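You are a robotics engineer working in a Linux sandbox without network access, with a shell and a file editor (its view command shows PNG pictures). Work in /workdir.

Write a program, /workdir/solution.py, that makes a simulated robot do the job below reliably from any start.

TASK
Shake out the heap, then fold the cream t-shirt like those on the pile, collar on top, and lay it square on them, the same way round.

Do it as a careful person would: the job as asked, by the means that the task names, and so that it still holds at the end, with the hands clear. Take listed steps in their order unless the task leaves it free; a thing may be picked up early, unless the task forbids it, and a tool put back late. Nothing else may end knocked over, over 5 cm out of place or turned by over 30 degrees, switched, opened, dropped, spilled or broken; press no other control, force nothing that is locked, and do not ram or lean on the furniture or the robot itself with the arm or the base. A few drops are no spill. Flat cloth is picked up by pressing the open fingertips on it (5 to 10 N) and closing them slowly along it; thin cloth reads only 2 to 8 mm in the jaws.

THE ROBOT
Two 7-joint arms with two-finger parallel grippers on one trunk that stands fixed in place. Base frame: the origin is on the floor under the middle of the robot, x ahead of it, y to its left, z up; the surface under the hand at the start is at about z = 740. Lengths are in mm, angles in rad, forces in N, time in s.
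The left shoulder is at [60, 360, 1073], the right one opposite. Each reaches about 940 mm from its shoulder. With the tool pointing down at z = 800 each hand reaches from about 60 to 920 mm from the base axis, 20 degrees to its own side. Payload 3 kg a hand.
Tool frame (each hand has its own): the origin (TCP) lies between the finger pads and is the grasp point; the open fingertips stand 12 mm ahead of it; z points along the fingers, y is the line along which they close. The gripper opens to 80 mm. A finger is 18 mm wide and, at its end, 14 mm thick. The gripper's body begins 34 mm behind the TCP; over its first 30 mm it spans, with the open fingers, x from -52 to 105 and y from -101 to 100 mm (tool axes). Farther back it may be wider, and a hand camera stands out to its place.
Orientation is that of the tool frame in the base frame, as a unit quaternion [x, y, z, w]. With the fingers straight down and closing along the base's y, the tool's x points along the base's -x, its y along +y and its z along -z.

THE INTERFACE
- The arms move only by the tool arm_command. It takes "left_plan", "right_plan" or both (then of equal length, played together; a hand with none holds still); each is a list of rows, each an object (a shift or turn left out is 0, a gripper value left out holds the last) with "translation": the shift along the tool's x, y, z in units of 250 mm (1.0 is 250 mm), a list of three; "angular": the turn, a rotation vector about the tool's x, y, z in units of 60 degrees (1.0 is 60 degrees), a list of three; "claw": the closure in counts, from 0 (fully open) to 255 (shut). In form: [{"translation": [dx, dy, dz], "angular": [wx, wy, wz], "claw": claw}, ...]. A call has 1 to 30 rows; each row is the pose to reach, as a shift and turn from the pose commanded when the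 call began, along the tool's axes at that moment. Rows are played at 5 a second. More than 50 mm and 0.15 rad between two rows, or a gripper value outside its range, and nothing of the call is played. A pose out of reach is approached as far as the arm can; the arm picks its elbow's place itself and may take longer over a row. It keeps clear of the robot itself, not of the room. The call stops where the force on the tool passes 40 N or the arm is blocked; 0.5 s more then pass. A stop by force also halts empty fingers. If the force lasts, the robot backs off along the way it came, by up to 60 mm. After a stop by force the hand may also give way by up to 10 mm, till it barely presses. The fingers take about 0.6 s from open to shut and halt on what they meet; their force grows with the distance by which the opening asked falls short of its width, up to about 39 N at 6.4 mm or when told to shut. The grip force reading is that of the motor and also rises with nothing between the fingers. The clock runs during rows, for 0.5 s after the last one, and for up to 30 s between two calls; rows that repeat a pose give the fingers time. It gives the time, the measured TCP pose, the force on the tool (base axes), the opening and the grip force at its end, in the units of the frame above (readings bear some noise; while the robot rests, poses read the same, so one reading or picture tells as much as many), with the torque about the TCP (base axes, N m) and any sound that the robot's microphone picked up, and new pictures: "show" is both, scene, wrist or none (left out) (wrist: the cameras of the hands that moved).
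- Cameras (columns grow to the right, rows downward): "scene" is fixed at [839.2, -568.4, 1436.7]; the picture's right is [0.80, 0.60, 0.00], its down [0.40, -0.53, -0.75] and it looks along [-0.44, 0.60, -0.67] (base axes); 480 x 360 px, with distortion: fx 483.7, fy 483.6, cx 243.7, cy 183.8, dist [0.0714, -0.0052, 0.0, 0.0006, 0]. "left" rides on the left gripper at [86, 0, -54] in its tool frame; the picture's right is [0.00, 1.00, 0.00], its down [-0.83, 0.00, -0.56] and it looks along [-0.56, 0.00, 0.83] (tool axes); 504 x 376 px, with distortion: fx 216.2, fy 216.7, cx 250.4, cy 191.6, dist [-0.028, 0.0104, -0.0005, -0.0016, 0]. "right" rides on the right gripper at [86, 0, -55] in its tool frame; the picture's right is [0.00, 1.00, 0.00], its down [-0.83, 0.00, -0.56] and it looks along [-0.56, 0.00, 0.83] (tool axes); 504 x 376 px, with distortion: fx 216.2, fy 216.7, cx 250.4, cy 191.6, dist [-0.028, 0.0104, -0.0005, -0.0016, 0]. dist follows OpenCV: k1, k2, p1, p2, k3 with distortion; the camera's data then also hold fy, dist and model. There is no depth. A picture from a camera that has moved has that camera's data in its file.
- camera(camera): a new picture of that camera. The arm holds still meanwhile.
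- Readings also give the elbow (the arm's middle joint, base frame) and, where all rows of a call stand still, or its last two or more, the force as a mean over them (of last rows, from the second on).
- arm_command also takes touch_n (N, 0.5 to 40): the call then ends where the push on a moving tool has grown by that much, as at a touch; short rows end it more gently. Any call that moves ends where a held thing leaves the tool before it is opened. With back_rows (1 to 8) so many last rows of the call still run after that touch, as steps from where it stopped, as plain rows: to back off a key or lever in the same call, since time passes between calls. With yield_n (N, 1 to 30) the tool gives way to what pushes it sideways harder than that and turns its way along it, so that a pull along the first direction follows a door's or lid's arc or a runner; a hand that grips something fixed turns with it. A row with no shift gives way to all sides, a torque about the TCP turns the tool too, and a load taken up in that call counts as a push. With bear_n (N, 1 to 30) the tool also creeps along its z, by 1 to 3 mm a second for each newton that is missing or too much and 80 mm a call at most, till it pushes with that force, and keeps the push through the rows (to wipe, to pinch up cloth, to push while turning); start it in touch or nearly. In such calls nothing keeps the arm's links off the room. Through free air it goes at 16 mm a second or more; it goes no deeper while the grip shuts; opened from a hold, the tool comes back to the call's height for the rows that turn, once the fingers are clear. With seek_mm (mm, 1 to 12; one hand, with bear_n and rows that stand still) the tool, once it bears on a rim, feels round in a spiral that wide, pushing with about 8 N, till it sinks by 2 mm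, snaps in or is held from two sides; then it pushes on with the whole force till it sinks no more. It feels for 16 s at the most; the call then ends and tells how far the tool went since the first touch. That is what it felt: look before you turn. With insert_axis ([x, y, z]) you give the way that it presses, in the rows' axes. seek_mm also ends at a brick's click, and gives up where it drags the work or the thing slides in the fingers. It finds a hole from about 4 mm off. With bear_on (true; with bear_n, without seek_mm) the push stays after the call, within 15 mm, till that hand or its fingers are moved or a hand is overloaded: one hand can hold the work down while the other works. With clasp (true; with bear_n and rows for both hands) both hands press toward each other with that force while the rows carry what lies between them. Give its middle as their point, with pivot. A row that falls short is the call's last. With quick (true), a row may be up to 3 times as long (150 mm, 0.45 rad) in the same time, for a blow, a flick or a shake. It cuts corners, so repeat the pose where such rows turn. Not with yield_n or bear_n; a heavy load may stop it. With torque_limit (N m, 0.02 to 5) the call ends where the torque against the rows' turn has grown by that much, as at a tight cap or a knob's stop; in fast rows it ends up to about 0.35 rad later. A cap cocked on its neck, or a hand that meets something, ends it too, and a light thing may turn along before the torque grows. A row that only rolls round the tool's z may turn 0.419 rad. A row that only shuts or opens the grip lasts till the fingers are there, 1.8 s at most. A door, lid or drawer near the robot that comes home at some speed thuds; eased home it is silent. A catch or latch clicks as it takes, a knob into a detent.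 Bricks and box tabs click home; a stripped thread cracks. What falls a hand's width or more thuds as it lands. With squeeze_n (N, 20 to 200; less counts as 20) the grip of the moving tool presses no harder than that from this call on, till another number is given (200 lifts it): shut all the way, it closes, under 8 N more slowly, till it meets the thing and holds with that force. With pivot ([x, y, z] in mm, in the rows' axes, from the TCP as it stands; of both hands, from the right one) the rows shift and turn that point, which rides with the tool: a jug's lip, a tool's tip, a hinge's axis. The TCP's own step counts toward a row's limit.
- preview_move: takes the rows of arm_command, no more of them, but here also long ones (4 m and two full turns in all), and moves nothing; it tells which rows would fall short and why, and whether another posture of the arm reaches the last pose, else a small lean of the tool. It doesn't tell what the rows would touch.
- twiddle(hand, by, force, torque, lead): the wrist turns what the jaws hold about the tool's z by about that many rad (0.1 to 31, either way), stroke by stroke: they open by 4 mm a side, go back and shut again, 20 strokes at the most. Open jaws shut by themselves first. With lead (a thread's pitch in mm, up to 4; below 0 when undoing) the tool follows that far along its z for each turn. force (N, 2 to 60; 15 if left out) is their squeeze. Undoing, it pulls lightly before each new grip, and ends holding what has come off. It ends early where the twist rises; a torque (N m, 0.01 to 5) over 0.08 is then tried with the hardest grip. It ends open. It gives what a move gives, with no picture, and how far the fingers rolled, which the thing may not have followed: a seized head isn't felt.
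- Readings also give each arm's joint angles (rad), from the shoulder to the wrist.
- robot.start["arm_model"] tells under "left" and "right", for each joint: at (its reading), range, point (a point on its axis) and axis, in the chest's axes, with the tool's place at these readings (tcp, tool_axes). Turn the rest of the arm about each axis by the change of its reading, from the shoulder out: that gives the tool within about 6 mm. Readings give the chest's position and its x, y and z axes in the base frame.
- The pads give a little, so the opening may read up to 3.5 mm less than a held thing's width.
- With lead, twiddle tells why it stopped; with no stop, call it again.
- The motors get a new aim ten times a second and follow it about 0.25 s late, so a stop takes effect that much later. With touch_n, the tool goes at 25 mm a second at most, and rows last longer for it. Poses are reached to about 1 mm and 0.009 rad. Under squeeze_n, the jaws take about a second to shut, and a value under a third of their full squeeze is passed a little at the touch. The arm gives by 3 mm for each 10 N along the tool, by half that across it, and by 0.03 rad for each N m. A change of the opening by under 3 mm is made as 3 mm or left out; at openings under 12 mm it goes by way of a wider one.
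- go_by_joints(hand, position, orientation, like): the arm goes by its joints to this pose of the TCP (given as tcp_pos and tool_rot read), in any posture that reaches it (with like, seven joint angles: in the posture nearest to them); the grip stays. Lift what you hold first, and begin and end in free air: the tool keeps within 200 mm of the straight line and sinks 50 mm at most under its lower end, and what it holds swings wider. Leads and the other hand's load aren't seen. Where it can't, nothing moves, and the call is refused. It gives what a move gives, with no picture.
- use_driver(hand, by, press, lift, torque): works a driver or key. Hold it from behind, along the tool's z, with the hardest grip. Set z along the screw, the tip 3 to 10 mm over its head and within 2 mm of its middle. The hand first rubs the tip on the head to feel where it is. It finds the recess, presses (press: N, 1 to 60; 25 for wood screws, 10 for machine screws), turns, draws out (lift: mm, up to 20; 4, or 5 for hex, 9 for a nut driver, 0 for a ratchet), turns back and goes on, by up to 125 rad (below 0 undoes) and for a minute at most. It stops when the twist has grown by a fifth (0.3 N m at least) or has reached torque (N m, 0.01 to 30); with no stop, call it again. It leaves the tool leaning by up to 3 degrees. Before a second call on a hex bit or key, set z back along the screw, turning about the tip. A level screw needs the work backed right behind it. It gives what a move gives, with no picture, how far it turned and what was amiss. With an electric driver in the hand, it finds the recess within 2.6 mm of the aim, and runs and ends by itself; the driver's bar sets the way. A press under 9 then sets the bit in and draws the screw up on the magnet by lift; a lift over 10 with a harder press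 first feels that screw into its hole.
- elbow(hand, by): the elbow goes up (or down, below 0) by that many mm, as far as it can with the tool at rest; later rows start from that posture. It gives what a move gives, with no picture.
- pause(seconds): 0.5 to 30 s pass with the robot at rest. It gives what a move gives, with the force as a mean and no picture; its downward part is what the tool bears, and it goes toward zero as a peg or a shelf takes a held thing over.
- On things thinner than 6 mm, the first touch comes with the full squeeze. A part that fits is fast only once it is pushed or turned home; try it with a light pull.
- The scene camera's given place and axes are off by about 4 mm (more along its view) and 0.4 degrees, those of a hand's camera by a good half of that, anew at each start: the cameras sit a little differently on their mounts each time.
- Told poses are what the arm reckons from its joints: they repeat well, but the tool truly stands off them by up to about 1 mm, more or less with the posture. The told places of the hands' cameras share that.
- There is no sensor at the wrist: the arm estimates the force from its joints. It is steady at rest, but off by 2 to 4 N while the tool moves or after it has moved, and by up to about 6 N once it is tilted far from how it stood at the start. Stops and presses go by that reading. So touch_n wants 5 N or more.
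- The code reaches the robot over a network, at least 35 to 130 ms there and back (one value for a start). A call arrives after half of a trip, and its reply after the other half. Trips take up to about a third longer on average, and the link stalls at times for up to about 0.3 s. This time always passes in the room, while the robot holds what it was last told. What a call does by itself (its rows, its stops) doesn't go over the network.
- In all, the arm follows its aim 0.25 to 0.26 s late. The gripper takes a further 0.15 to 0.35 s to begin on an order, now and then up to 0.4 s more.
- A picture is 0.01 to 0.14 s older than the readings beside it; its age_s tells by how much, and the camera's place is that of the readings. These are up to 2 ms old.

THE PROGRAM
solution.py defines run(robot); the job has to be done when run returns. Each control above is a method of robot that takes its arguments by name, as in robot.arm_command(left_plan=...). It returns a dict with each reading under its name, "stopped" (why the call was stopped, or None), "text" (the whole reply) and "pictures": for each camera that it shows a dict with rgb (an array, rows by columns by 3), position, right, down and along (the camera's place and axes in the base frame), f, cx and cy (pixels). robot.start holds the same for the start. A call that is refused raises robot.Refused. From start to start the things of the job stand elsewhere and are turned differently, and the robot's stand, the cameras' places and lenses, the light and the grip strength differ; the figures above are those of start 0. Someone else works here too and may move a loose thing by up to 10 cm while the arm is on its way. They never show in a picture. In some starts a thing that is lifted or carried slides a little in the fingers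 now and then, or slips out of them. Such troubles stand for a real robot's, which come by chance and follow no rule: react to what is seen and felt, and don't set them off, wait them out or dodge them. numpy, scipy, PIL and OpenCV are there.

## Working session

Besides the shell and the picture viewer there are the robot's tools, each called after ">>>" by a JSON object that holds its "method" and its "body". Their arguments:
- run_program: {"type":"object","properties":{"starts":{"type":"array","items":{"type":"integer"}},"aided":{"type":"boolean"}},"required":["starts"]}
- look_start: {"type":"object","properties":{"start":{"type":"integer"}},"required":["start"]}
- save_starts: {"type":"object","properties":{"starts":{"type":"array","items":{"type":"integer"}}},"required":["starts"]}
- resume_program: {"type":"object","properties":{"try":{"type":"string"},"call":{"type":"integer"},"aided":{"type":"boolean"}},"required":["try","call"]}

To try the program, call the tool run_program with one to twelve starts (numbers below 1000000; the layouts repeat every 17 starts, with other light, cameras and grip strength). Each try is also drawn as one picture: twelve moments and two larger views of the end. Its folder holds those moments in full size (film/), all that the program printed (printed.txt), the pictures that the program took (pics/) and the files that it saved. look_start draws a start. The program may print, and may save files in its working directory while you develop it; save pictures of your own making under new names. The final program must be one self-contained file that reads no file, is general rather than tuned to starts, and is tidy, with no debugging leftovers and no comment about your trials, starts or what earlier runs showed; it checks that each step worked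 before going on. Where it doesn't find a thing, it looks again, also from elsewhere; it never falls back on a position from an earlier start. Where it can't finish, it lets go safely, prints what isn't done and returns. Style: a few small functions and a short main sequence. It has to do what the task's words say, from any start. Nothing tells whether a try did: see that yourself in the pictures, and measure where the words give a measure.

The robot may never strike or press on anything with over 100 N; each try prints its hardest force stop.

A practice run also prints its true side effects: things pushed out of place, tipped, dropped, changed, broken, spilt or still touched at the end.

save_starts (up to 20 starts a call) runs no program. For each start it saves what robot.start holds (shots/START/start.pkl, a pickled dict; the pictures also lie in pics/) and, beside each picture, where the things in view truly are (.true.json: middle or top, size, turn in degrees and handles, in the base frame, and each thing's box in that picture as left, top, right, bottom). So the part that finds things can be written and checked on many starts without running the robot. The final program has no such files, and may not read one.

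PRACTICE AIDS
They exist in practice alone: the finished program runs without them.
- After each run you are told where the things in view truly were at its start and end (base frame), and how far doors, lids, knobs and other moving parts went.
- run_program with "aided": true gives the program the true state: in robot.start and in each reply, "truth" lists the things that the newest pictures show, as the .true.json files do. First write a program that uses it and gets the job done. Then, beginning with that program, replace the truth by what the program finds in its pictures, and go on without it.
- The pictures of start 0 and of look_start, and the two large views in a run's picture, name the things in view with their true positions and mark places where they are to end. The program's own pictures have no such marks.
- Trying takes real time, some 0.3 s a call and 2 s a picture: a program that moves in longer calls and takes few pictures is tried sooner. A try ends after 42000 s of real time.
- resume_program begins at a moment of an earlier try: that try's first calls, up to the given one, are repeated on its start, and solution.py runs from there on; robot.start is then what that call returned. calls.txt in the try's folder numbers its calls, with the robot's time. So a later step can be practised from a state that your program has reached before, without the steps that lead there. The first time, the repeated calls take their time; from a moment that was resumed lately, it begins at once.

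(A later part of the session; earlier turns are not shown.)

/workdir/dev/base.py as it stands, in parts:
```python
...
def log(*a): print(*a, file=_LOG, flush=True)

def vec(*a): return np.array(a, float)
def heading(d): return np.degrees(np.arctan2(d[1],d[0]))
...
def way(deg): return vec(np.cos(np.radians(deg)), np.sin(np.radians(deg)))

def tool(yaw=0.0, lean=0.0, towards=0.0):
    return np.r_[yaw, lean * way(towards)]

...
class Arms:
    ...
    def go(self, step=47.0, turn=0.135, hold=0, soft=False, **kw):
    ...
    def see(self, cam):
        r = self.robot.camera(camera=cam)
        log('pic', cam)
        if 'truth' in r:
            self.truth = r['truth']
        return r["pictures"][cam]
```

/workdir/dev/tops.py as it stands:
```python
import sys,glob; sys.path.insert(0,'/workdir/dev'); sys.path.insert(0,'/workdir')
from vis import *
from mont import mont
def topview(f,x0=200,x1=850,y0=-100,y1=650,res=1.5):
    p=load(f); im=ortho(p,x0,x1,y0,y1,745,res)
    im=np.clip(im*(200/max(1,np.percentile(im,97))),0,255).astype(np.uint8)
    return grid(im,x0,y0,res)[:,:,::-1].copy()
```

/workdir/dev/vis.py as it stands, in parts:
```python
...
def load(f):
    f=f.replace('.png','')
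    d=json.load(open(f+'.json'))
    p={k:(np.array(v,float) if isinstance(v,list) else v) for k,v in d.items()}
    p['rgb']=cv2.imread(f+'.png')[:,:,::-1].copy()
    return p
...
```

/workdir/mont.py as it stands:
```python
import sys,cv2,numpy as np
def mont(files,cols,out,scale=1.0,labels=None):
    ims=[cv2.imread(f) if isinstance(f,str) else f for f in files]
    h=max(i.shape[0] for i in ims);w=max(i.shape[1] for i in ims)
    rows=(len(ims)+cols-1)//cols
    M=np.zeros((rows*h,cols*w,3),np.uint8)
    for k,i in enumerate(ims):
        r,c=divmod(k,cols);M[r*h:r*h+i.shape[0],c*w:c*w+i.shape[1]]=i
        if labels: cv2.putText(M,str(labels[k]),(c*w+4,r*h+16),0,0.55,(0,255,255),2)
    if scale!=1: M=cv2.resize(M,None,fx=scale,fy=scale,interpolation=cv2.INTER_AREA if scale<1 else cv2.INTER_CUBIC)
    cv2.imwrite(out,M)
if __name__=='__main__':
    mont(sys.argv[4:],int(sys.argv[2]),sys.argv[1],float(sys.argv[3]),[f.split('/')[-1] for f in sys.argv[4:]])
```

```bash
cd /workdir; cat runs/008_start86/log.txt | cut -c1-230; ls runs/008_start86/pics/*.png | xargs -n1 basename | tr '\n' ' '
```

```text
VARIANT 86 -1 tipscoop two par
TRUTH [581, -112, 775] [565, -93, 741] [587, -21, 741] [651, -166, 751] [654, -49, 742] 0.18 832.0
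== heap
[4.3 r60] l [400, 330, 1100] w80.0 g0.1 f[1.1, -0.4, -1.0] r [651, -157, 770] w53.8 g0.0 f[-0.4, 1.6, 0.1] 
[5.1 r49] r [652, -156, 756] w53.8 g0.0 f[-0.1, 1.5, 0.7] 
[6.7 r129] r [652, -156, 756] w4.3 g28.7 f[-0.2, 1.3, 0.9] 
[11.3 r277] l [361, 240, 1030] w80.0 g0.0 f[2.7, -1.6, -0.8] r [468, -61, 1519] w3.9 g29.0 f[-1.6, 0.9, 0.9] 
[14.2 r137] r [467, -61, 1519] w3.9 g29.3 f[-0.2, 0.4, 1.1] 
== air
pic left
TRUTH [454, -49, 1147] [403, -26, 987] [536, -45, 1043] [469, -72, 1513] [438, -38, 1294] 0.11 1532.0
[16.1 r87] l [444, 124, 1009] w80.0 g0.1 f[1.5, -2.0, -0.8] 
pic left
TRUTH [454, -49, 1148] [404, -28, 989] [540, -46, 1045] [470, -72, 1513] [438, -38, 1295] 0.11 1532.0
[18.0 r77] l [404, -36, 1010] w80.0 g0.2 f[1.8, -1.8, -1.2] 
pic left
TRUTH [456, -50, 1148] [398, -48, 989] [541, -44, 1045] [470, -73, 1513] [439, -41, 1295] 0.11 1533.0
[19.9 r82] l [404, -36, 1010] w2.3 g29.0 f[1.8, -1.6, -1.2] 
== diag
[23.5 r164] l [605, 160, 1090] w2.3 g29.0 f[0.0, -0.5, -0.2] r [604, -300, 1089] w3.9 g28.3 f[-1.4, 1.2, -0.6] 
[25.4 r74] l [605, 193, 1091] w2.3 g28.8 f[0.3, -1.4, -1.1] r [606, -332, 1090] w3.9 g28.6 f[-0.6, 1.7, -0.8] 
pic scene
TRUTH [584, -33, 844] [612, 213, 1081] [615, 64, 782] [606, -345, 1086] [605, -203, 870] 0.15 1111.0
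[29.1 r158] l [390, 186, 793] w2.3 g29.0 f[0.3, -0.7, 1.4] r [390, -330, 796] w3.9 g28.7 f[0.3, 0.3, 0.7] stopped in row 15 (right hand): the force on the tool passed its limit at 59 N (the readin
[30.3 r57] r [390, -329, 796] w39.8 g0.1 f[-0.3, 1.0, 1.9] 
[32.9 r106] r [466, -160, 1110] w80.0 g0.0 f[-0.4, 3.3, -1.4] 
pic right
TRUTH [598, -32, 742] [397, 209, 787] [700, 47, 745] [372, -347, 751] [595, -216, 742] 0.62 815.0
pic scene
== sleeve
[36.4 r151] r [682, 39, 770] w49.1 g0.0 f[-0.5, 0.7, -0.9] 
[39.4 r188] r [683, 40, 755] w3.9 g20.1 f[-0.2, 1.1, 7.2] 
== flat
[43.6 r217] l [482, 155, 1290] w2.3 g29.2 f[1.8, 0.3, -1.5] r [486, -85, 1336] w3.9 g20.1 f[-0.7, 0.5, -0.8] 
[45.9 r105] l [485, 169, 1290] w2.3 g28.9 f[1.7, 0.2, -1.6] r [486, -120, 1360] w3.9 g20.0 f[-0.4, 0.7, -0.9] 
[48.7 r130] l [485, 170, 1290] w2.3 g28.7 f[0.9, -1.1, -0.9] r [485, -120, 1360] w3.9 g20.8 f[-0.7, 1.0, 0.0] 
pic scene
TRUTH [561, 205, 985] [490, 190, 1279] [484, -103, 1372] [501, -130, 842] [555, -108, 1104] 0.12 1372.0
span 291.43789267677374
[55.4 r266] l [679, 159, 764] w2.3 g28.9 f[1.2, 1.2, 1.7] r [761, -122, 765] w3.9 g20.5 f[-1.0, 0.7, -0.1] 
[61.8 r201] l [680, 159, 764] w30.4 g0.0 f[1.5, 1.3, 1.6] r [761, -121, 765] w30.0 g0.1 f[-0.3, 0.6, -0.3] 
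[65.2 r38] l [520, 130, 1110] w79.6 g0.1 f[-0.1, 0.1, -1.9] r [520, -210, 1110] w80.0 g0.1 f[-1.3, 1.5, 0.0] 
pic left
TRUTH [431, 215, 743] [712, 197, 753] [786, -112, 747] [270, -152, 749] [531, -137, 742] 0.78 780.0
pic right
TRUTH [431, 215, 743] [712, 197, 753] [786, -112, 747] [270, -152, 749] [531, -137, 742] 0.78 780.0
pic scene
== side
[69.4 r35] l [436, 193, 770] w43.7 g0.1 f[0.4, -1.5, -0.9] r [282, -150, 770] w44.1 g0.0 f[-0.9, 1.4, -1.0] 
[73.2 r87] l [438, 192, 756] w4.3 g29.0 f[1.9, -0.8, 6.3] r [282, -148, 757] w3.1 g28.8 f[0.0, -0.1, 6.6] 
[76.6 r69] l [496, 186, 765] w4.3 g29.2 f[0.2, 0.0, 0.9] r [567, -182, 767] w3.1 g28.5 f[-0.6, 0.8, 1.6] 
[82.2 r104] l [496, 186, 765] w25.4 g0.1 f[0.1, 0.3, 0.4] r [567, -182, 766] w25.0 g0.1 f[-0.1, 0.6, 0.7] 
[84.2 r30] l [520, 131, 1060] w80.0 g0.1 f[-0.7, -1.6, 0.2] r [520, -210, 1060] w80.0 g0.1 f[-0.3, 1.8, -1.3] 
pic left
TRUTH [483, 200, 754] [701, 210, 752] [773, -116, 746] [558, -187, 772] [520, -135, 742] 0.57 784.0
pic right
TRUTH [483, 200, 754] [701, 210, 752] [773, -116, 746] [558, -187, 772] [520, -135, 742] 0.57 784.0
pic scene
== side
[87.7 r26] l [692, 188, 770] w44.1 g0.1 f[-1.2, -1.3, 0.3] r [762, -111, 770] w44.1 g0.1 f[0.3, 1.8, -0.6] 
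[100.3 r279] l [691, 189, 755] w4.7 g2.4 f[-0.1, -2.5, 6.2] r [762, -109, 755] w2.0 g29.0 f[-1.3, 1.2, 7.0] 
[103.5 r74] l [654, 194, 764] w3.1 g28.5 f[-0.3, 0.3, 1.3] r [515, -82, 764] w2.0 g29.2 f[-0.5, 1.0, -0.8] 
[105.5 r42] l [654, 194, 765] w25.4 g0.0 f[-0.3, 0.3, 1.3] r [515, -82, 763] w25.0 g0.1 f[-0.7, 1.4, 0.4] 
[107.7 r34] l [520, 129, 1059] w80.0 g0.1 f[0.2, 0.0, -0.4] r [520, -210, 1060] w80.0 g0.0 f[1.2, 1.3, -1.1] 
pic left
TRUTH [499, 202, 755] [661, 213, 757] [527, -87, 756] [568, -182, 776] [529, -133, 742] 0.45 783.0
pic right
TRUTH [499, 202, 755] [661, 213, 757] [527, -87, 756] [568, -182, 776] [529, -133, 742] 0.45 783.0
pic scene
== hem
[111.2 r7] l [490, 319, 951] w80.0 g0.1 f[-0.6, -0.5, -1.0] r [646, 63, 951] w80.0 g0.1 f[-2.1, 0.4, -0.3] 
[113.5 r17] l [492, 199, 772] w49.9 g0.1 f[0.4, 0.3, 1.3] r [648, 182, 771] w49.9 g0.0 f[-1.6, 1.3, -0.3] 
[117.9 r109] l [493, 198, 758] w3.9 g25.6 f[0.6, -1.7, 7.3] r [648, 182, 760] w3.1 g28.8 f[0.1, -1.3, 6.8] 
[120.5 r59] l [470, -1, 779] w3.9 g25.4 f[-0.4, 0.0, 1.4] r [623, -20, 780] w2.7 g29.1 f[-0.2, 0.3, 0.6] 
[121.7 r28] l [469, 0, 778] w25.0 g0.1 f[-0.3, -0.2, 1.4] r [624, -19, 780] w25.0 g0.0 f[-0.6, 0.4, 0.0] 
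== spine
[123.3 r24] l [439, 90, 918] w25.0 g0.1 f[0.3, -0.2, -1.4] r [654, -108, 921] w25.0 g0.0 f[-0.2, 1.0, -0.1] 
[128.1 r13] l [399, 419, 1151] w80.0 g0.1 f[-0.8, -1.1, 1.8] r [541, -112, 1050] w80.0 g0.2 f[0.9, 1.9, -1.3] 
pic right
TRUTH [490, -29, 774] [625, 0, 775] [526, -70, 755] [565, -165, 780] [529, -125, 742] 0.31 786.0
[131.0 r20] r [552, 79, 778] w59.7 g0.1 f[0.3, 0.7, -0.1] 
[134.2 r69] r [554, 78, 757] w5.9 g18.5 f[-1.1, 0.5, 8.7] 
[137.0 r56] r [530, -122, 1066] w5.9 g18.1 f[-1.0, 1.3, -0.9] 
[141.2 r74] l [456, -8, 1000] w80.0 g0.0 f[1.6, 0.2, 0.0] r [622, -484, 1070] w5.5 g18.0 f[0.9, 2.4, -0.7] 
pic left
TRUTH [613, -420, 902] [541, -496, 913] [669, -492, 741] [568, -510, 800] [655, -416, 771] 0.11 1077.0
[144.5 r62] r [371, -403, 813] w5.5 g17.7 f[0.1, 0.8, 1.5] 
pic left
TRUTH [513, -339, 789] [478, -472, 783] [625, -521, 759] [520, -523, 787] [614, -429, 796] 0.22 853.0
[145.8 r27] r [371, -403, 813] w45.6 g0.0 f[-1.4, 1.4, -0.2] 
[149.6 r36] r [478, -508, 1060] w77.6 g0.0 f[-0.2, 2.1, -0.7] 
pic right
TRUTH [514, -337, 782] [478, -472, 783] [625, -520, 754] [521, -523, 785] [615, -430, 795] 0.24 842.0
pic left
TRUTH [514, -337, 782] [478, -472, 783] [625, -520, 754] [521, -523, 785] [615, -430, 795] 0.24 842.0
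000_left.png 000_right.png 000_scene.png 008_left.png 010_left.png 013_left.png 018_scene.png 023_right.png 024_scene.png 032_scene.png 038_left.png 039_right.png 040_scene.png 048_left.png 049_right.png 050_scene.png 058_left.png 059_right.png 060_scene.png 070_right.png 076_left.png 079_left.png 082_right.png 083_left.png 
```

View /workdir/runs/008_start86/film.png

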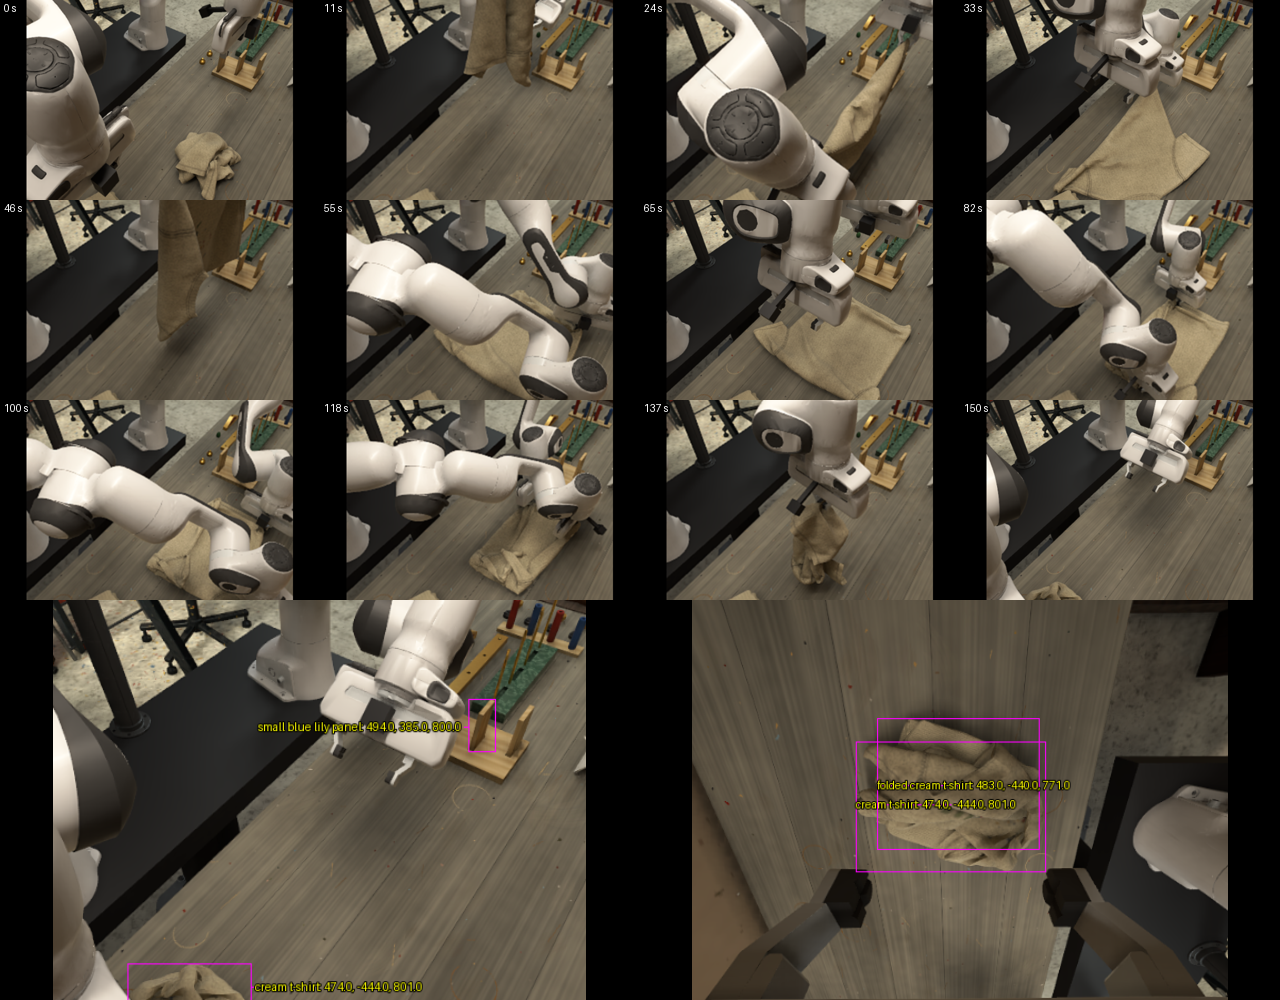

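```bash
cd /workdir; cat > dev/tv.py <<'E'
import sys; sys.path.insert(0,'/workdir/dev')
from tops import *
# usage: tv.py out cols y0 y1 res files...
out,cols,y0,y1,res=sys.argv[1],int(sys.argv[2]),int(sys.argv[3]),int(sys.argv[4]),float(sys.argv[5])
F=sys.argv[6:]
mont([topview(f,200,880,y0,y1,res) for f in F],cols,out,1.0,[f.split('/')[1][4:]+' '+f.split('/')[-1][:-4] for f in F])
E
R=runs/008_start86/pics; python3 dev/tv.py /tmp/m.png 3 -400 320 1.4 $R/023_right.png $R/038_left.png $R/039_right.png $R/049_right.png $R/059_right.png $R/070_right.png
python3 dev/tv.py /tmp/m2.png 4 -330 330 1.7 runs/008_start{18,52,16,50,84}/pics/03[89]_right.png runs/008_start{14,31,48,65,82,99}/pics/03[89]_left.png
```

```text
(no output)
```

View /tmp/m.png

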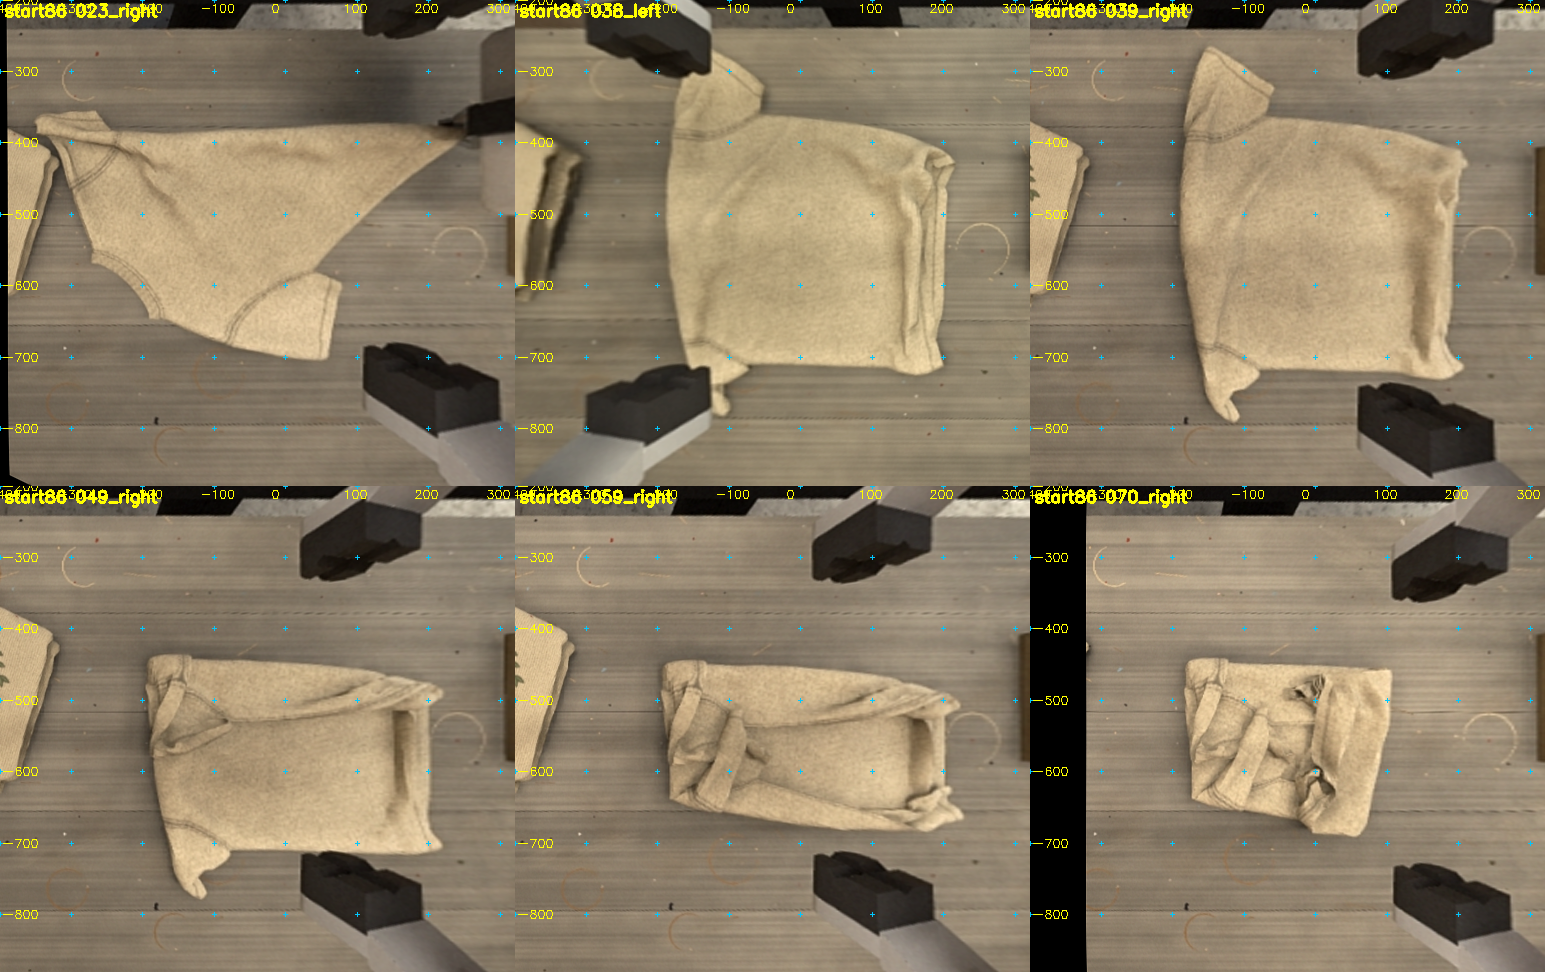

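View /tmp/m2.png

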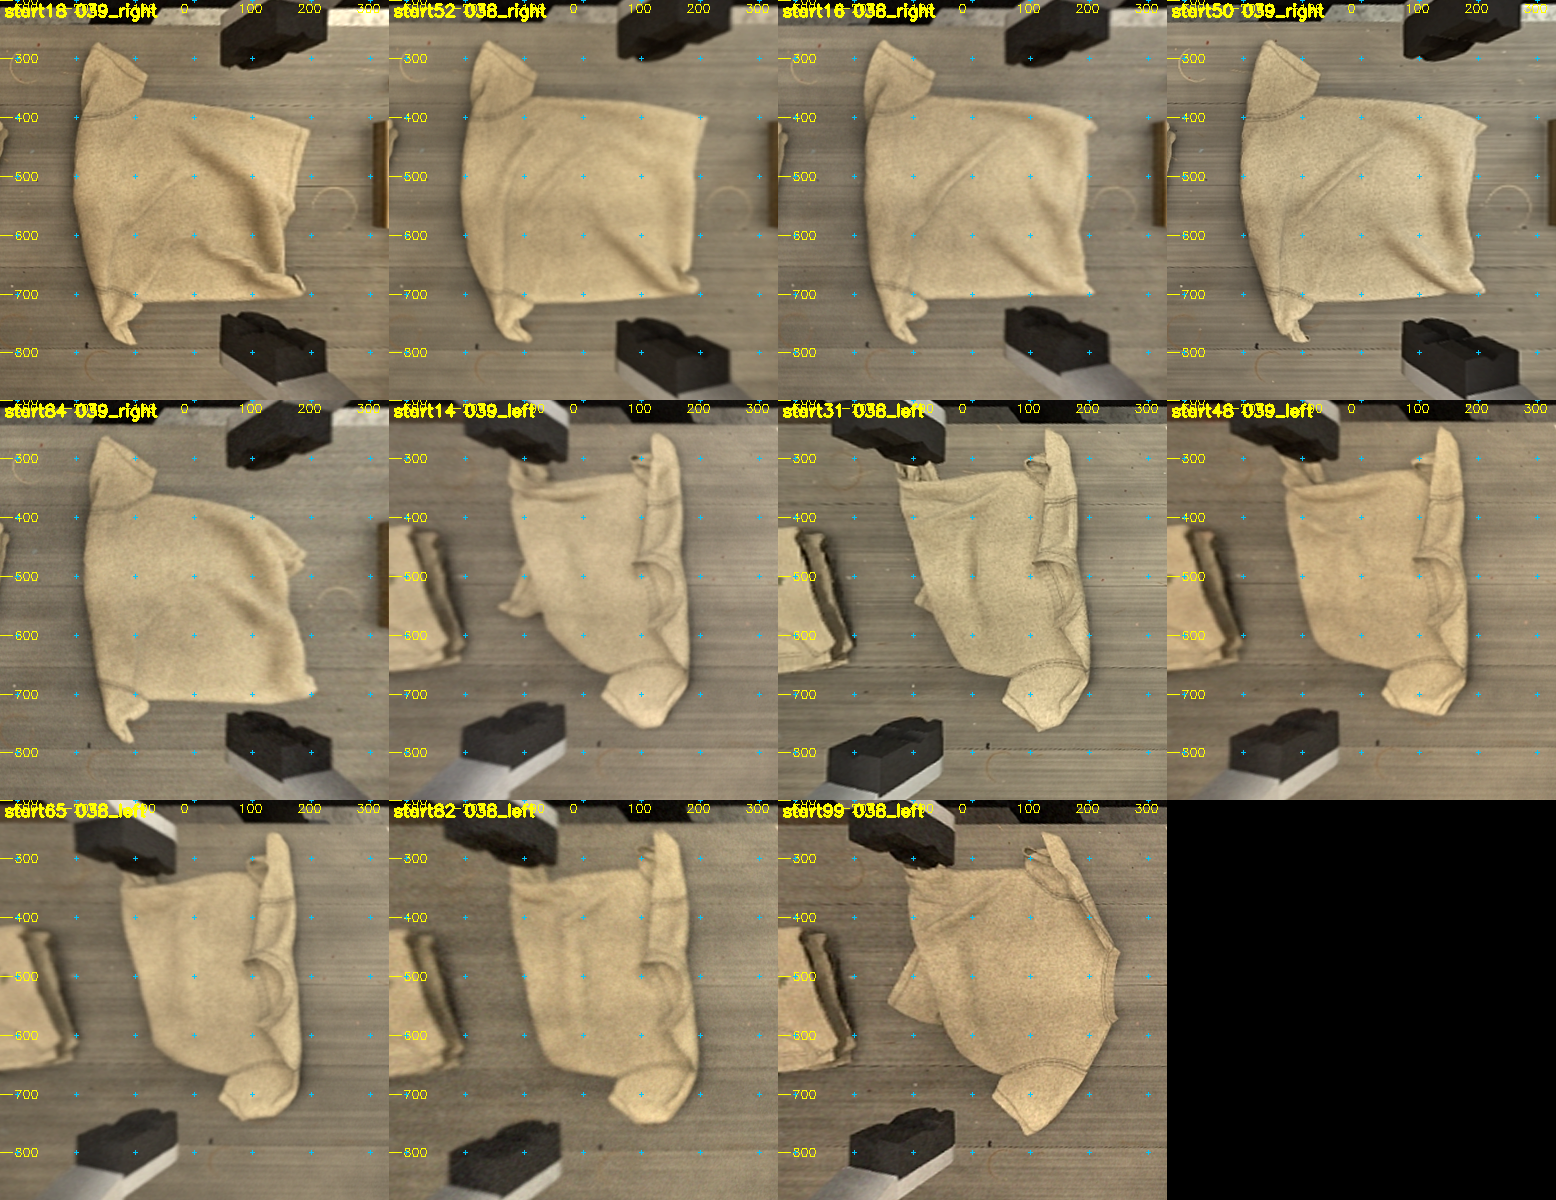

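```bash
cd /workdir; head -26 runs/008_start14/calls.txt | cut -c1-160; grep -n "" runs/008_start14/log.txt | sed -n 20,36p | cut -c1-200; python3 - <<'E'
import json,numpy as np
for n in range(17):
    T=json.load(open(f'shots/{n}/pics/000_right.true.json'))['things']+json.load(open(f'shots/{n}/pics/000_left.true.json'))['things']+json.load(open(f'shots/{n}/pics/000_scene.true.json'))['things']
    t=[t for t in T if t['name']=='cream t-shirt'][0]
    c=np.array(t['own_corners'][3]); print(n,np.round(t['centre'][:2]),c.round(),'dL',np.hypot(c[0]-60,c[1]-360).round(),'dR',np.hypot(c[0]-60,c[1]+360).round())
E
cat > dev/e5.py <<'E'
def U(d): d=np.array(d,float)[:2]; return d/np.linalg.norm(d)
def P3(p,z): return vec(p[0],p[1],z)
def piles(A,cam):
    A.see(cam)
    P=sorted([t for t in A.truth if 'folded' in t['name']],key=lambda t:-t['centre'][2])
    log('PILE',[(np.round(t['centre']).tolist(),t['yaw']) for t in P]); return P[0]
def push(A,c,d,half,dist,lean,yaw):
    a=heading(d); t=tool(yaw,lean,a); p=c-d*(half+35)
    A.go(right=[(P3(p-d*30,950),t,0),(P3(p,775),None)],soft=True)
    A.go(right=(P3(p,757),None),step=10)
    A.go(right=(P3(p+d*(dist+25),757),None),step=14,soft=True)
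    A.go(right=[(P3(p+d*(dist-10),775),None),(P3(p+d*(dist-30),950),None)])
def run(robot):
    log('wall',time.time())
    A=Arms(robot)
    A.go(right=([480,-330,1100],tool(0),0),left=([450,400,1100],tool(0),0))
    t=piles(A,'right'); c=np.array(t['centre'][:2]); a=t['yaw']+90; d=way(a+90)
    push(A,c,d,108,170,40,a+90)
    A.go(right=([480,-250,1100],tool(0),0))
    t=piles(A,'right'); c1=np.array(t['centre'][:2]); a=t['yaw']+90; d=-way(a+90)
    push(A,c1,d,108,(c-c1)@d,40,a-90)
    A.go(right=([480,-330,1100],tool(0),0))
    t=piles(A,'right')
    log('wall',time.time())
E
cat dev/base.py dev/e5.py > solution.py
```

```text
1 3.7 s arm_command
2 5.2 s arm_command
3 10.8 s arm_command
4 17.0 s arm_command
5 19.8 s arm_command
6 19.9 s camera
7 21.7 s arm_command
8 21.8 s camera
9 23.6 s arm_command
10 23.6 s camera
11 25.7 s arm_command
12 29.1 s arm_command
13 31.0 s arm_command
14 31.1 s camera
15 34.6 s arm_command
16 36.2 s arm_command
17 38.8 s arm_command
18 38.8 s camera
19 38.9 s camera
20 41.6 s arm_command
21 49.8 s arm_command
22 54.1 s arm_command
23 56.5 s arm_command
24 59.2 s arm_command
25 59.3 s camera
26 65.3 s arm_command
20:[29.1 r134] l [606, 321, 1091] w4.8 g10.4 f[-0.1, 0.5, 2.2] r [605, -141, 1089] w2.4 g44.0 f[-0.6, 0.7, 0.9] 
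21:[31.0 r66] l [604, 352, 1090] w4.8 g10.3 f[1.2, -1.1, 2.0] r [605, -171, 1090] w2.4 g44.6 f[0.1, 1.2, -0.3] 
22:pic scene
23:TRUTH [625, 58, 856] [593, -190, 1086] [620, -30, 788] [602, 373, 1085] [598, 232, 877] 0.16 1112.0
24:[34.6 r141] l [365, 348, 775] w4.8 g9.9 f[0.7, 0.1, 4.0] r [365, -166, 775] w2.4 g44.1 f[2.6, 0.1, 1.4] 
25:[36.2 r73] l [365, 348, 775] w39.8 g0.1 f[0.5, 0.3, 4.0] 
26:[38.8 r150] l [465, 179, 1110] w79.7 g0.0 f[-1.6, 0.8, 1.2] 
27:pic left
28:TRUTH [597, 55, 753] [353, -185, 774] [654, -29, 750] [351, 369, 748] [559, 237, 742] 0.57 797.0
29:pic scene
30:== sleeve
31:[41.6 r129] l [636, -20, 770] w49.9 g0.0 f[-0.1, 0.6, 2.2] 
32:[49.8 r447] l [636, -21, 755] w2.9 g43.6 f[-0.8, 1.8, 7.0] 
33:== flat
34:[54.1 r200] l [484, 104, 1338] w2.6 g44.2 f[-0.5, 0.5, 2.4] r [485, -135, 1291] w2.4 g44.5 f[0.8, 0.4, -0.4] 
35:[56.5 r74] l [485, 139, 1360] w2.6 g44.2 f[1.5, 1.0, 1.7] r [485, -150, 1289] w2.4 g44.1 f[0.8, 0.4, 0.7] 
36:[59.2 r89] l [486, 140, 1360] w2.6 g44.1 f[-0.7, 0.3, 4.7] r [484, -150, 1290] w2.4 g44.0 f[1.8, 0.9, 0.1] 
0 [ 598. -161.] [ 614. -280.  751.] dL 846.0 dR 560.0
1 [592. -62.] [ 651. -167.  751.] dL 792.0 dR 622.0
2 [604. 213.] [675. 116. 751.] dL 662.0 dR 778.0
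3 [ 589. -283.] [ 590. -403.  751.] dL 929.0 dR 532.0
4 [568. 240.] [608. 127. 751.] dL 595.0 dR 733.0
5 [ 598. -161.] [ 650. -269.  751.] dL 862.0 dR 597.0
6 [572. 191.] [600.  74. 751.] dL 611.0 dR 693.0
7 [585. 279.] [567. 160. 751.] dL 545.0 dR 726.0
8 [ 591. -298.] [ 640. -407.  751.] dL 962.0 dR 582.0
9 [507. 130.] [533.  13. 751.] dL 587.0 dR 602.0
10 [544. 329.] [586. 217. 751.] dL 545.0 dR 781.0
11 [557.  62.] [558. -58. 751.] dL 650.0 dR 582.0
12 [ 595. -132.] [ 607. -252.  751.] dL 821.0 dR 558.0
13 [559. 141.] [588.  25. 751.] dL 625.0 dR 653.0
14 [547. 103.] [607.  -1. 751.] dL 655.0 dR 654.0
15 [565. 250.] [604. 137. 751.] dL 588.0 dR 737.0
16 [524. -61.] [ 531. -181.  751.] dL 717.0 dR 504.0
```

```bash
cd /workdir; sed -i 's/170,40,a+90)/170,40,a-90)/; s/@d,40,a-90)/@d,40,a+90)/' dev/e5.py; cat dev/base.py dev/e5.py > solution.py
```

```text
(no output)
```

>>> {"method": "resume_program", "body": {"try": "008_start14", "call": 0, "aided": true}}

```text
refused: call: 1 to 31 in that try
```

>>> {"method": "resume_program", "body": {"try": "008_start31", "call": 0, "aided": true}}

```text
refused: call: 1 to 31 in that try
```

>>> {"method": "run_program", "body": {"starts": [14,31], "aided": true}}

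```text
start 14: the program ran to its end; ended at 29 s after 14 calls; force stops 1, the hardest at 40 N; side effects: none; picture: runs/009_start14/film.png
truly, at the start (base frame, mm): cream t-shirt middle [547.0, 103.0, 773.0], its own corners (two of the hem, then the upper outer ends) [[536.0, 53.0, 775.0], [520.0, 71.0, 741.0], [541.0, 143.0, 741.0], [607.0, -1.0, 751.0]], the middle of its top edge [608.0, 117.0, 742.0], 17% lying open; small green olive panel middle [424.0, 557.0, 800.0], turned -90.0 degrees; small blue lily panel middle [494.0, 585.0, 800.0], turned -90.0 degrees; folded cream t-shirt middle [544.0, -327.0, 771.0], turned -78.0 degrees; small red jug panel middle [564.0, 613.0, 800.0], turned -90.0 degrees; folded cream t-shirt middle [555.0, -315.0, 750.0], turned -81.0 degrees
truly, at the end (base frame, mm): cream t-shirt middle [547.0, 103.0, 773.0], its own corners (two of the hem, then the upper outer ends) [[536.0, 53.0, 775.0], [520.0, 71.0, 741.0], [541.0, 143.0, 741.0], [607.0, -1.0, 751.0]], the middle of its top edge [608.0, 117.0, 742.0], 17% lying open; folded cream t-shirt middle [539.0, -318.0, 771.0], turned -79.0 degrees; small green olive panel middle [424.0, 557.0, 800.0], turned -90.0 degrees; small blue lily panel middle [494.0, 585.0, 800.0], turned -90.0 degrees; folded cream t-shirt middle [551.0, -319.0, 750.0], turned -80.0 degrees; small red jug panel middle [564.0, 613.0, 800.0], turned -90.0 degrees

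start 31: the program ran to its end; ended at 28 s after 14 calls; force stops 1, the hardest at 40 N; side effects: none; picture: runs/009_start31/film.png
truly, at the start (base frame, mm): cream t-shirt middle [547.0, 103.0, 773.0], its own corners (two of the hem, then the upper outer ends) [[536.0, 53.0, 775.0], [520.0, 71.0, 741.0], [541.0, 143.0, 741.0], [607.0, -1.0, 751.0]], the middle of its top edge [608.0, 117.0, 742.0], 17% lying open; folded cream t-shirt middle [544.0, -327.0, 771.0], turned -78.0 degrees; folded cream t-shirt middle [555.0, -315.0, 750.0], turned -81.0 degrees; small blue lily panel middle [494.0, 585.0, 800.0], turned -90.0 degrees; small green olive panel middle [424.0, 557.0, 800.0], turned -90.0 degrees; small red jug panel middle [564.0, 613.0, 800.0], turned -90.0 degrees
truly, at the end (base frame, mm): cream t-shirt middle [547.0, 103.0, 773.0], its own corners (two of the hem, then the upper outer ends) [[536.0, 53.0, 775.0], [520.0, 71.0, 741.0], [541.0, 143.0, 741.0], [607.0, -1.0, 751.0]], the middle of its top edge [608.0, 117.0, 742.0], 17% lying open; folded cream t-shirt middle [537.0, -319.0, 771.0], turned -81.0 degrees; small green olive panel middle [424.0, 557.0, 800.0], turned -90.0 degrees; small blue lily panel middle [494.0, 585.0, 800.0], turned -90.0 degrees; small red jug panel middle [564.0, 613.0, 800.0], turned -90.0 degrees; brass finial nut middle [334.0, 560.0, 754.0], turned 90.0 degrees; brass finial nut middle [334.0, 625.0, 754.0], turned 90.0 degrees
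```

```bash
cd /workdir; cat runs/009_start14/log.txt | cut -c1-230; cat runs/009_start31/log.txt | cut -c1-200 | grep -v '^\[' 
```

```text
wall 1798512277.0489004
[1.8 r6] l [450, 400, 1099] w79.9 g0.2 f[-0.6, 1.8, 3.0] r [479, -330, 1100] w79.9 g0.0 f[-0.3, 1.5, 1.5] 
pic right
PILE [([544.0, -327.0, 771.0], -78.0), ([555.0, -315.0, 750.0], -81.0)]
[6.0 r6] r [573, -468, 776] w79.9 g0.1 f[2.7, -1.7, 1.9] 
[6.9 r2] r [574, -467, 757] w79.9 g0.1 f[1.5, -1.1, 0.5] 
[10.1 r9] r [544, -323, 761] w79.9 g0.1 f[1.0, -0.8, -0.7] stopped in row 14 (right hand): the force on the tool passed its limit at 40 N (the readin
[11.8 r3] r [545, -330, 950] w79.9 g0.0 f[2.1, -0.1, 0.2] 
[14.7 r5] r [480, -251, 1100] w79.9 g0.1 f[-0.9, 0.0, -0.1] 
pic right
PILE [([514.0, -204.0, 771.0], -75.0), ([526.0, -206.0, 750.0], -76.0)]
[19.5 r9] r [477, -66, 774] w79.9 g0.1 f[-1.1, 0.3, 0.3] 
[20.5 r3] r [477, -66, 758] w79.9 g0.0 f[-0.5, 0.0, 0.1] 
[23.6 r12] r [516, -212, 757] w79.9 g0.1 f[-2.7, 3.0, -0.4] 
[25.2 r3] r [502, -159, 950] w79.9 g0.0 f[-0.3, 2.6, -0.5] 
[28.8 r6] r [480, -330, 1100] w79.9 g0.1 f[1.3, 0.4, 0.2] 
pic right
PILE [([539.0, -318.0, 771.0], -79.0), ([551.0, -319.0, 750.0], -80.0)]
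wall 1798512344.2913558
wall 1798512279.546813
pic right
PILE [([544.0, -327.0, 771.0], -78.0), ([555.0, -315.0, 750.0], -81.0)]
pic right
PILE [([513.0, -198.0, 771.0], -75.0), ([529.0, -221.0, 750.0], -75.0)]
pic right
PILE [([537.0, -319.0, 771.0], -81.0), ([552.0, -318.0, 750.0], -80.0)]
wall 1798512351.7568316
```

>>> {"method": "resume_program", "body": {"try": "009_start14", "call": 1, "aided": true}}

```text
start 14: the program ran to its end; ended at 29 s after 14 calls; force stops 1, the hardest at 40 N; side effects: none; picture: runs/010_start14/film.png
truly, at the start (base frame, mm): cream t-shirt middle [547.0, 103.0, 773.0], its own corners (two of the hem, then the upper outer ends) [[536.0, 53.0, 775.0], [520.0, 71.0, 741.0], [541.0, 143.0, 741.0], [607.0, -1.0, 751.0]], the middle of its top edge [608.0, 117.0, 742.0], 17% lying open; small green olive panel middle [424.0, 557.0, 800.0], turned -90.0 degrees; small blue lily panel middle [494.0, 585.0, 800.0], turned -90.0 degrees; folded cream t-shirt middle [544.0, -327.0, 771.0], turned -78.0 degrees; small red jug panel middle [564.0, 613.0, 800.0], turned -90.0 degrees; folded cream t-shirt middle [555.0, -315.0, 750.0], turned -81.0 degrees
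truly, at the end (base frame, mm): cream t-shirt middle [547.0, 103.0, 773.0], its own corners (two of the hem, then the upper outer ends) [[536.0, 53.0, 775.0], [520.0, 71.0, 741.0], [541.0, 143.0, 741.0], [607.0, -1.0, 751.0]], the middle of its top edge [608.0, 117.0, 742.0], 17% lying open; folded cream t-shirt middle [534.0, -321.0, 771.0], turned -82.0 degrees; small green olive panel middle [424.0, 557.0, 800.0], turned -90.0 degrees; folded cream t-shirt middle [548.0, -320.0, 750.0], turned -81.0 degrees; small blue lily panel middle [494.0, 585.0, 800.0], turned -90.0 degrees; small red jug panel middle [564.0, 613.0, 800.0], turned -90.0 degrees
```

>>> {"method": "resume_program", "body": {"try": "009_start31", "call": 1, "aided": true}}

```text
start 31: the program ran to its end; ended at 30 s after 14 calls; force stops 1, the hardest at 40 N; side effects: none; picture: runs/011_start31/film.png
truly, at the start (base frame, mm): cream t-shirt middle [547.0, 103.0, 773.0], its own corners (two of the hem, then the upper outer ends) [[536.0, 53.0, 775.0], [520.0, 71.0, 741.0], [541.0, 143.0, 741.0], [607.0, -1.0, 751.0]], the middle of its top edge [608.0, 117.0, 742.0], 17% lying open; folded cream t-shirt middle [544.0, -327.0, 771.0], turned -78.0 degrees; folded cream t-shirt middle [555.0, -315.0, 750.0], turned -81.0 degrees; small blue lily panel middle [494.0, 585.0, 800.0], turned -90.0 degrees; small green olive panel middle [424.0, 557.0, 800.0], turned -90.0 degrees; small red jug panel middle [564.0, 613.0, 800.0], turned -90.0 degrees
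truly, at the end (base frame, mm): cream t-shirt middle [547.0, 103.0, 773.0], its own corners (two of the hem, then the upper outer ends) [[536.0, 53.0, 775.0], [520.0, 71.0, 741.0], [541.0, 143.0, 741.0], [607.0, -1.0, 751.0]], the middle of its top edge [608.0, 117.0, 742.0], 17% lying open; folded cream t-shirt middle [533.0, -320.0, 771.0], turned -81.0 degrees; small green olive panel middle [424.0, 557.0, 800.0], turned -90.0 degrees; small blue lily panel middle [494.0, 585.0, 800.0], turned -90.0 degrees; small red jug panel middle [564.0, 613.0, 800.0], turned -90.0 degrees; brass finial nut middle [334.0, 560.0, 754.0], turned 90.0 degrees; brass finial nut middle [334.0, 625.0, 754.0], turned 90.0 degrees
```

```bash
cd /workdir; ls runs; grep wall runs/01*/log.txt
```

```text
002_start1
003_start0
004_start11
004_start14
004_start6
004_start9
005_start11
005_start13
005_start14
005_start15
005_start2
005_start4
005_start6
005_start9
008_start14
008_start16
008_start18
008_start31
008_start48
008_start50
008_start52
008_start65
008_start82
008_start84
008_start86
008_start99
009_start14
009_start31
010_start14
011_start31
runs/010_start14/log.txt:wall 1798512411.6510885
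runs/010_start14/log.txt:wall 1798512505.9174936
runs/011_start31/log.txt:wall 1798512559.3801699
runs/011_start31/log.txt:wall 1798512637.9225256
```

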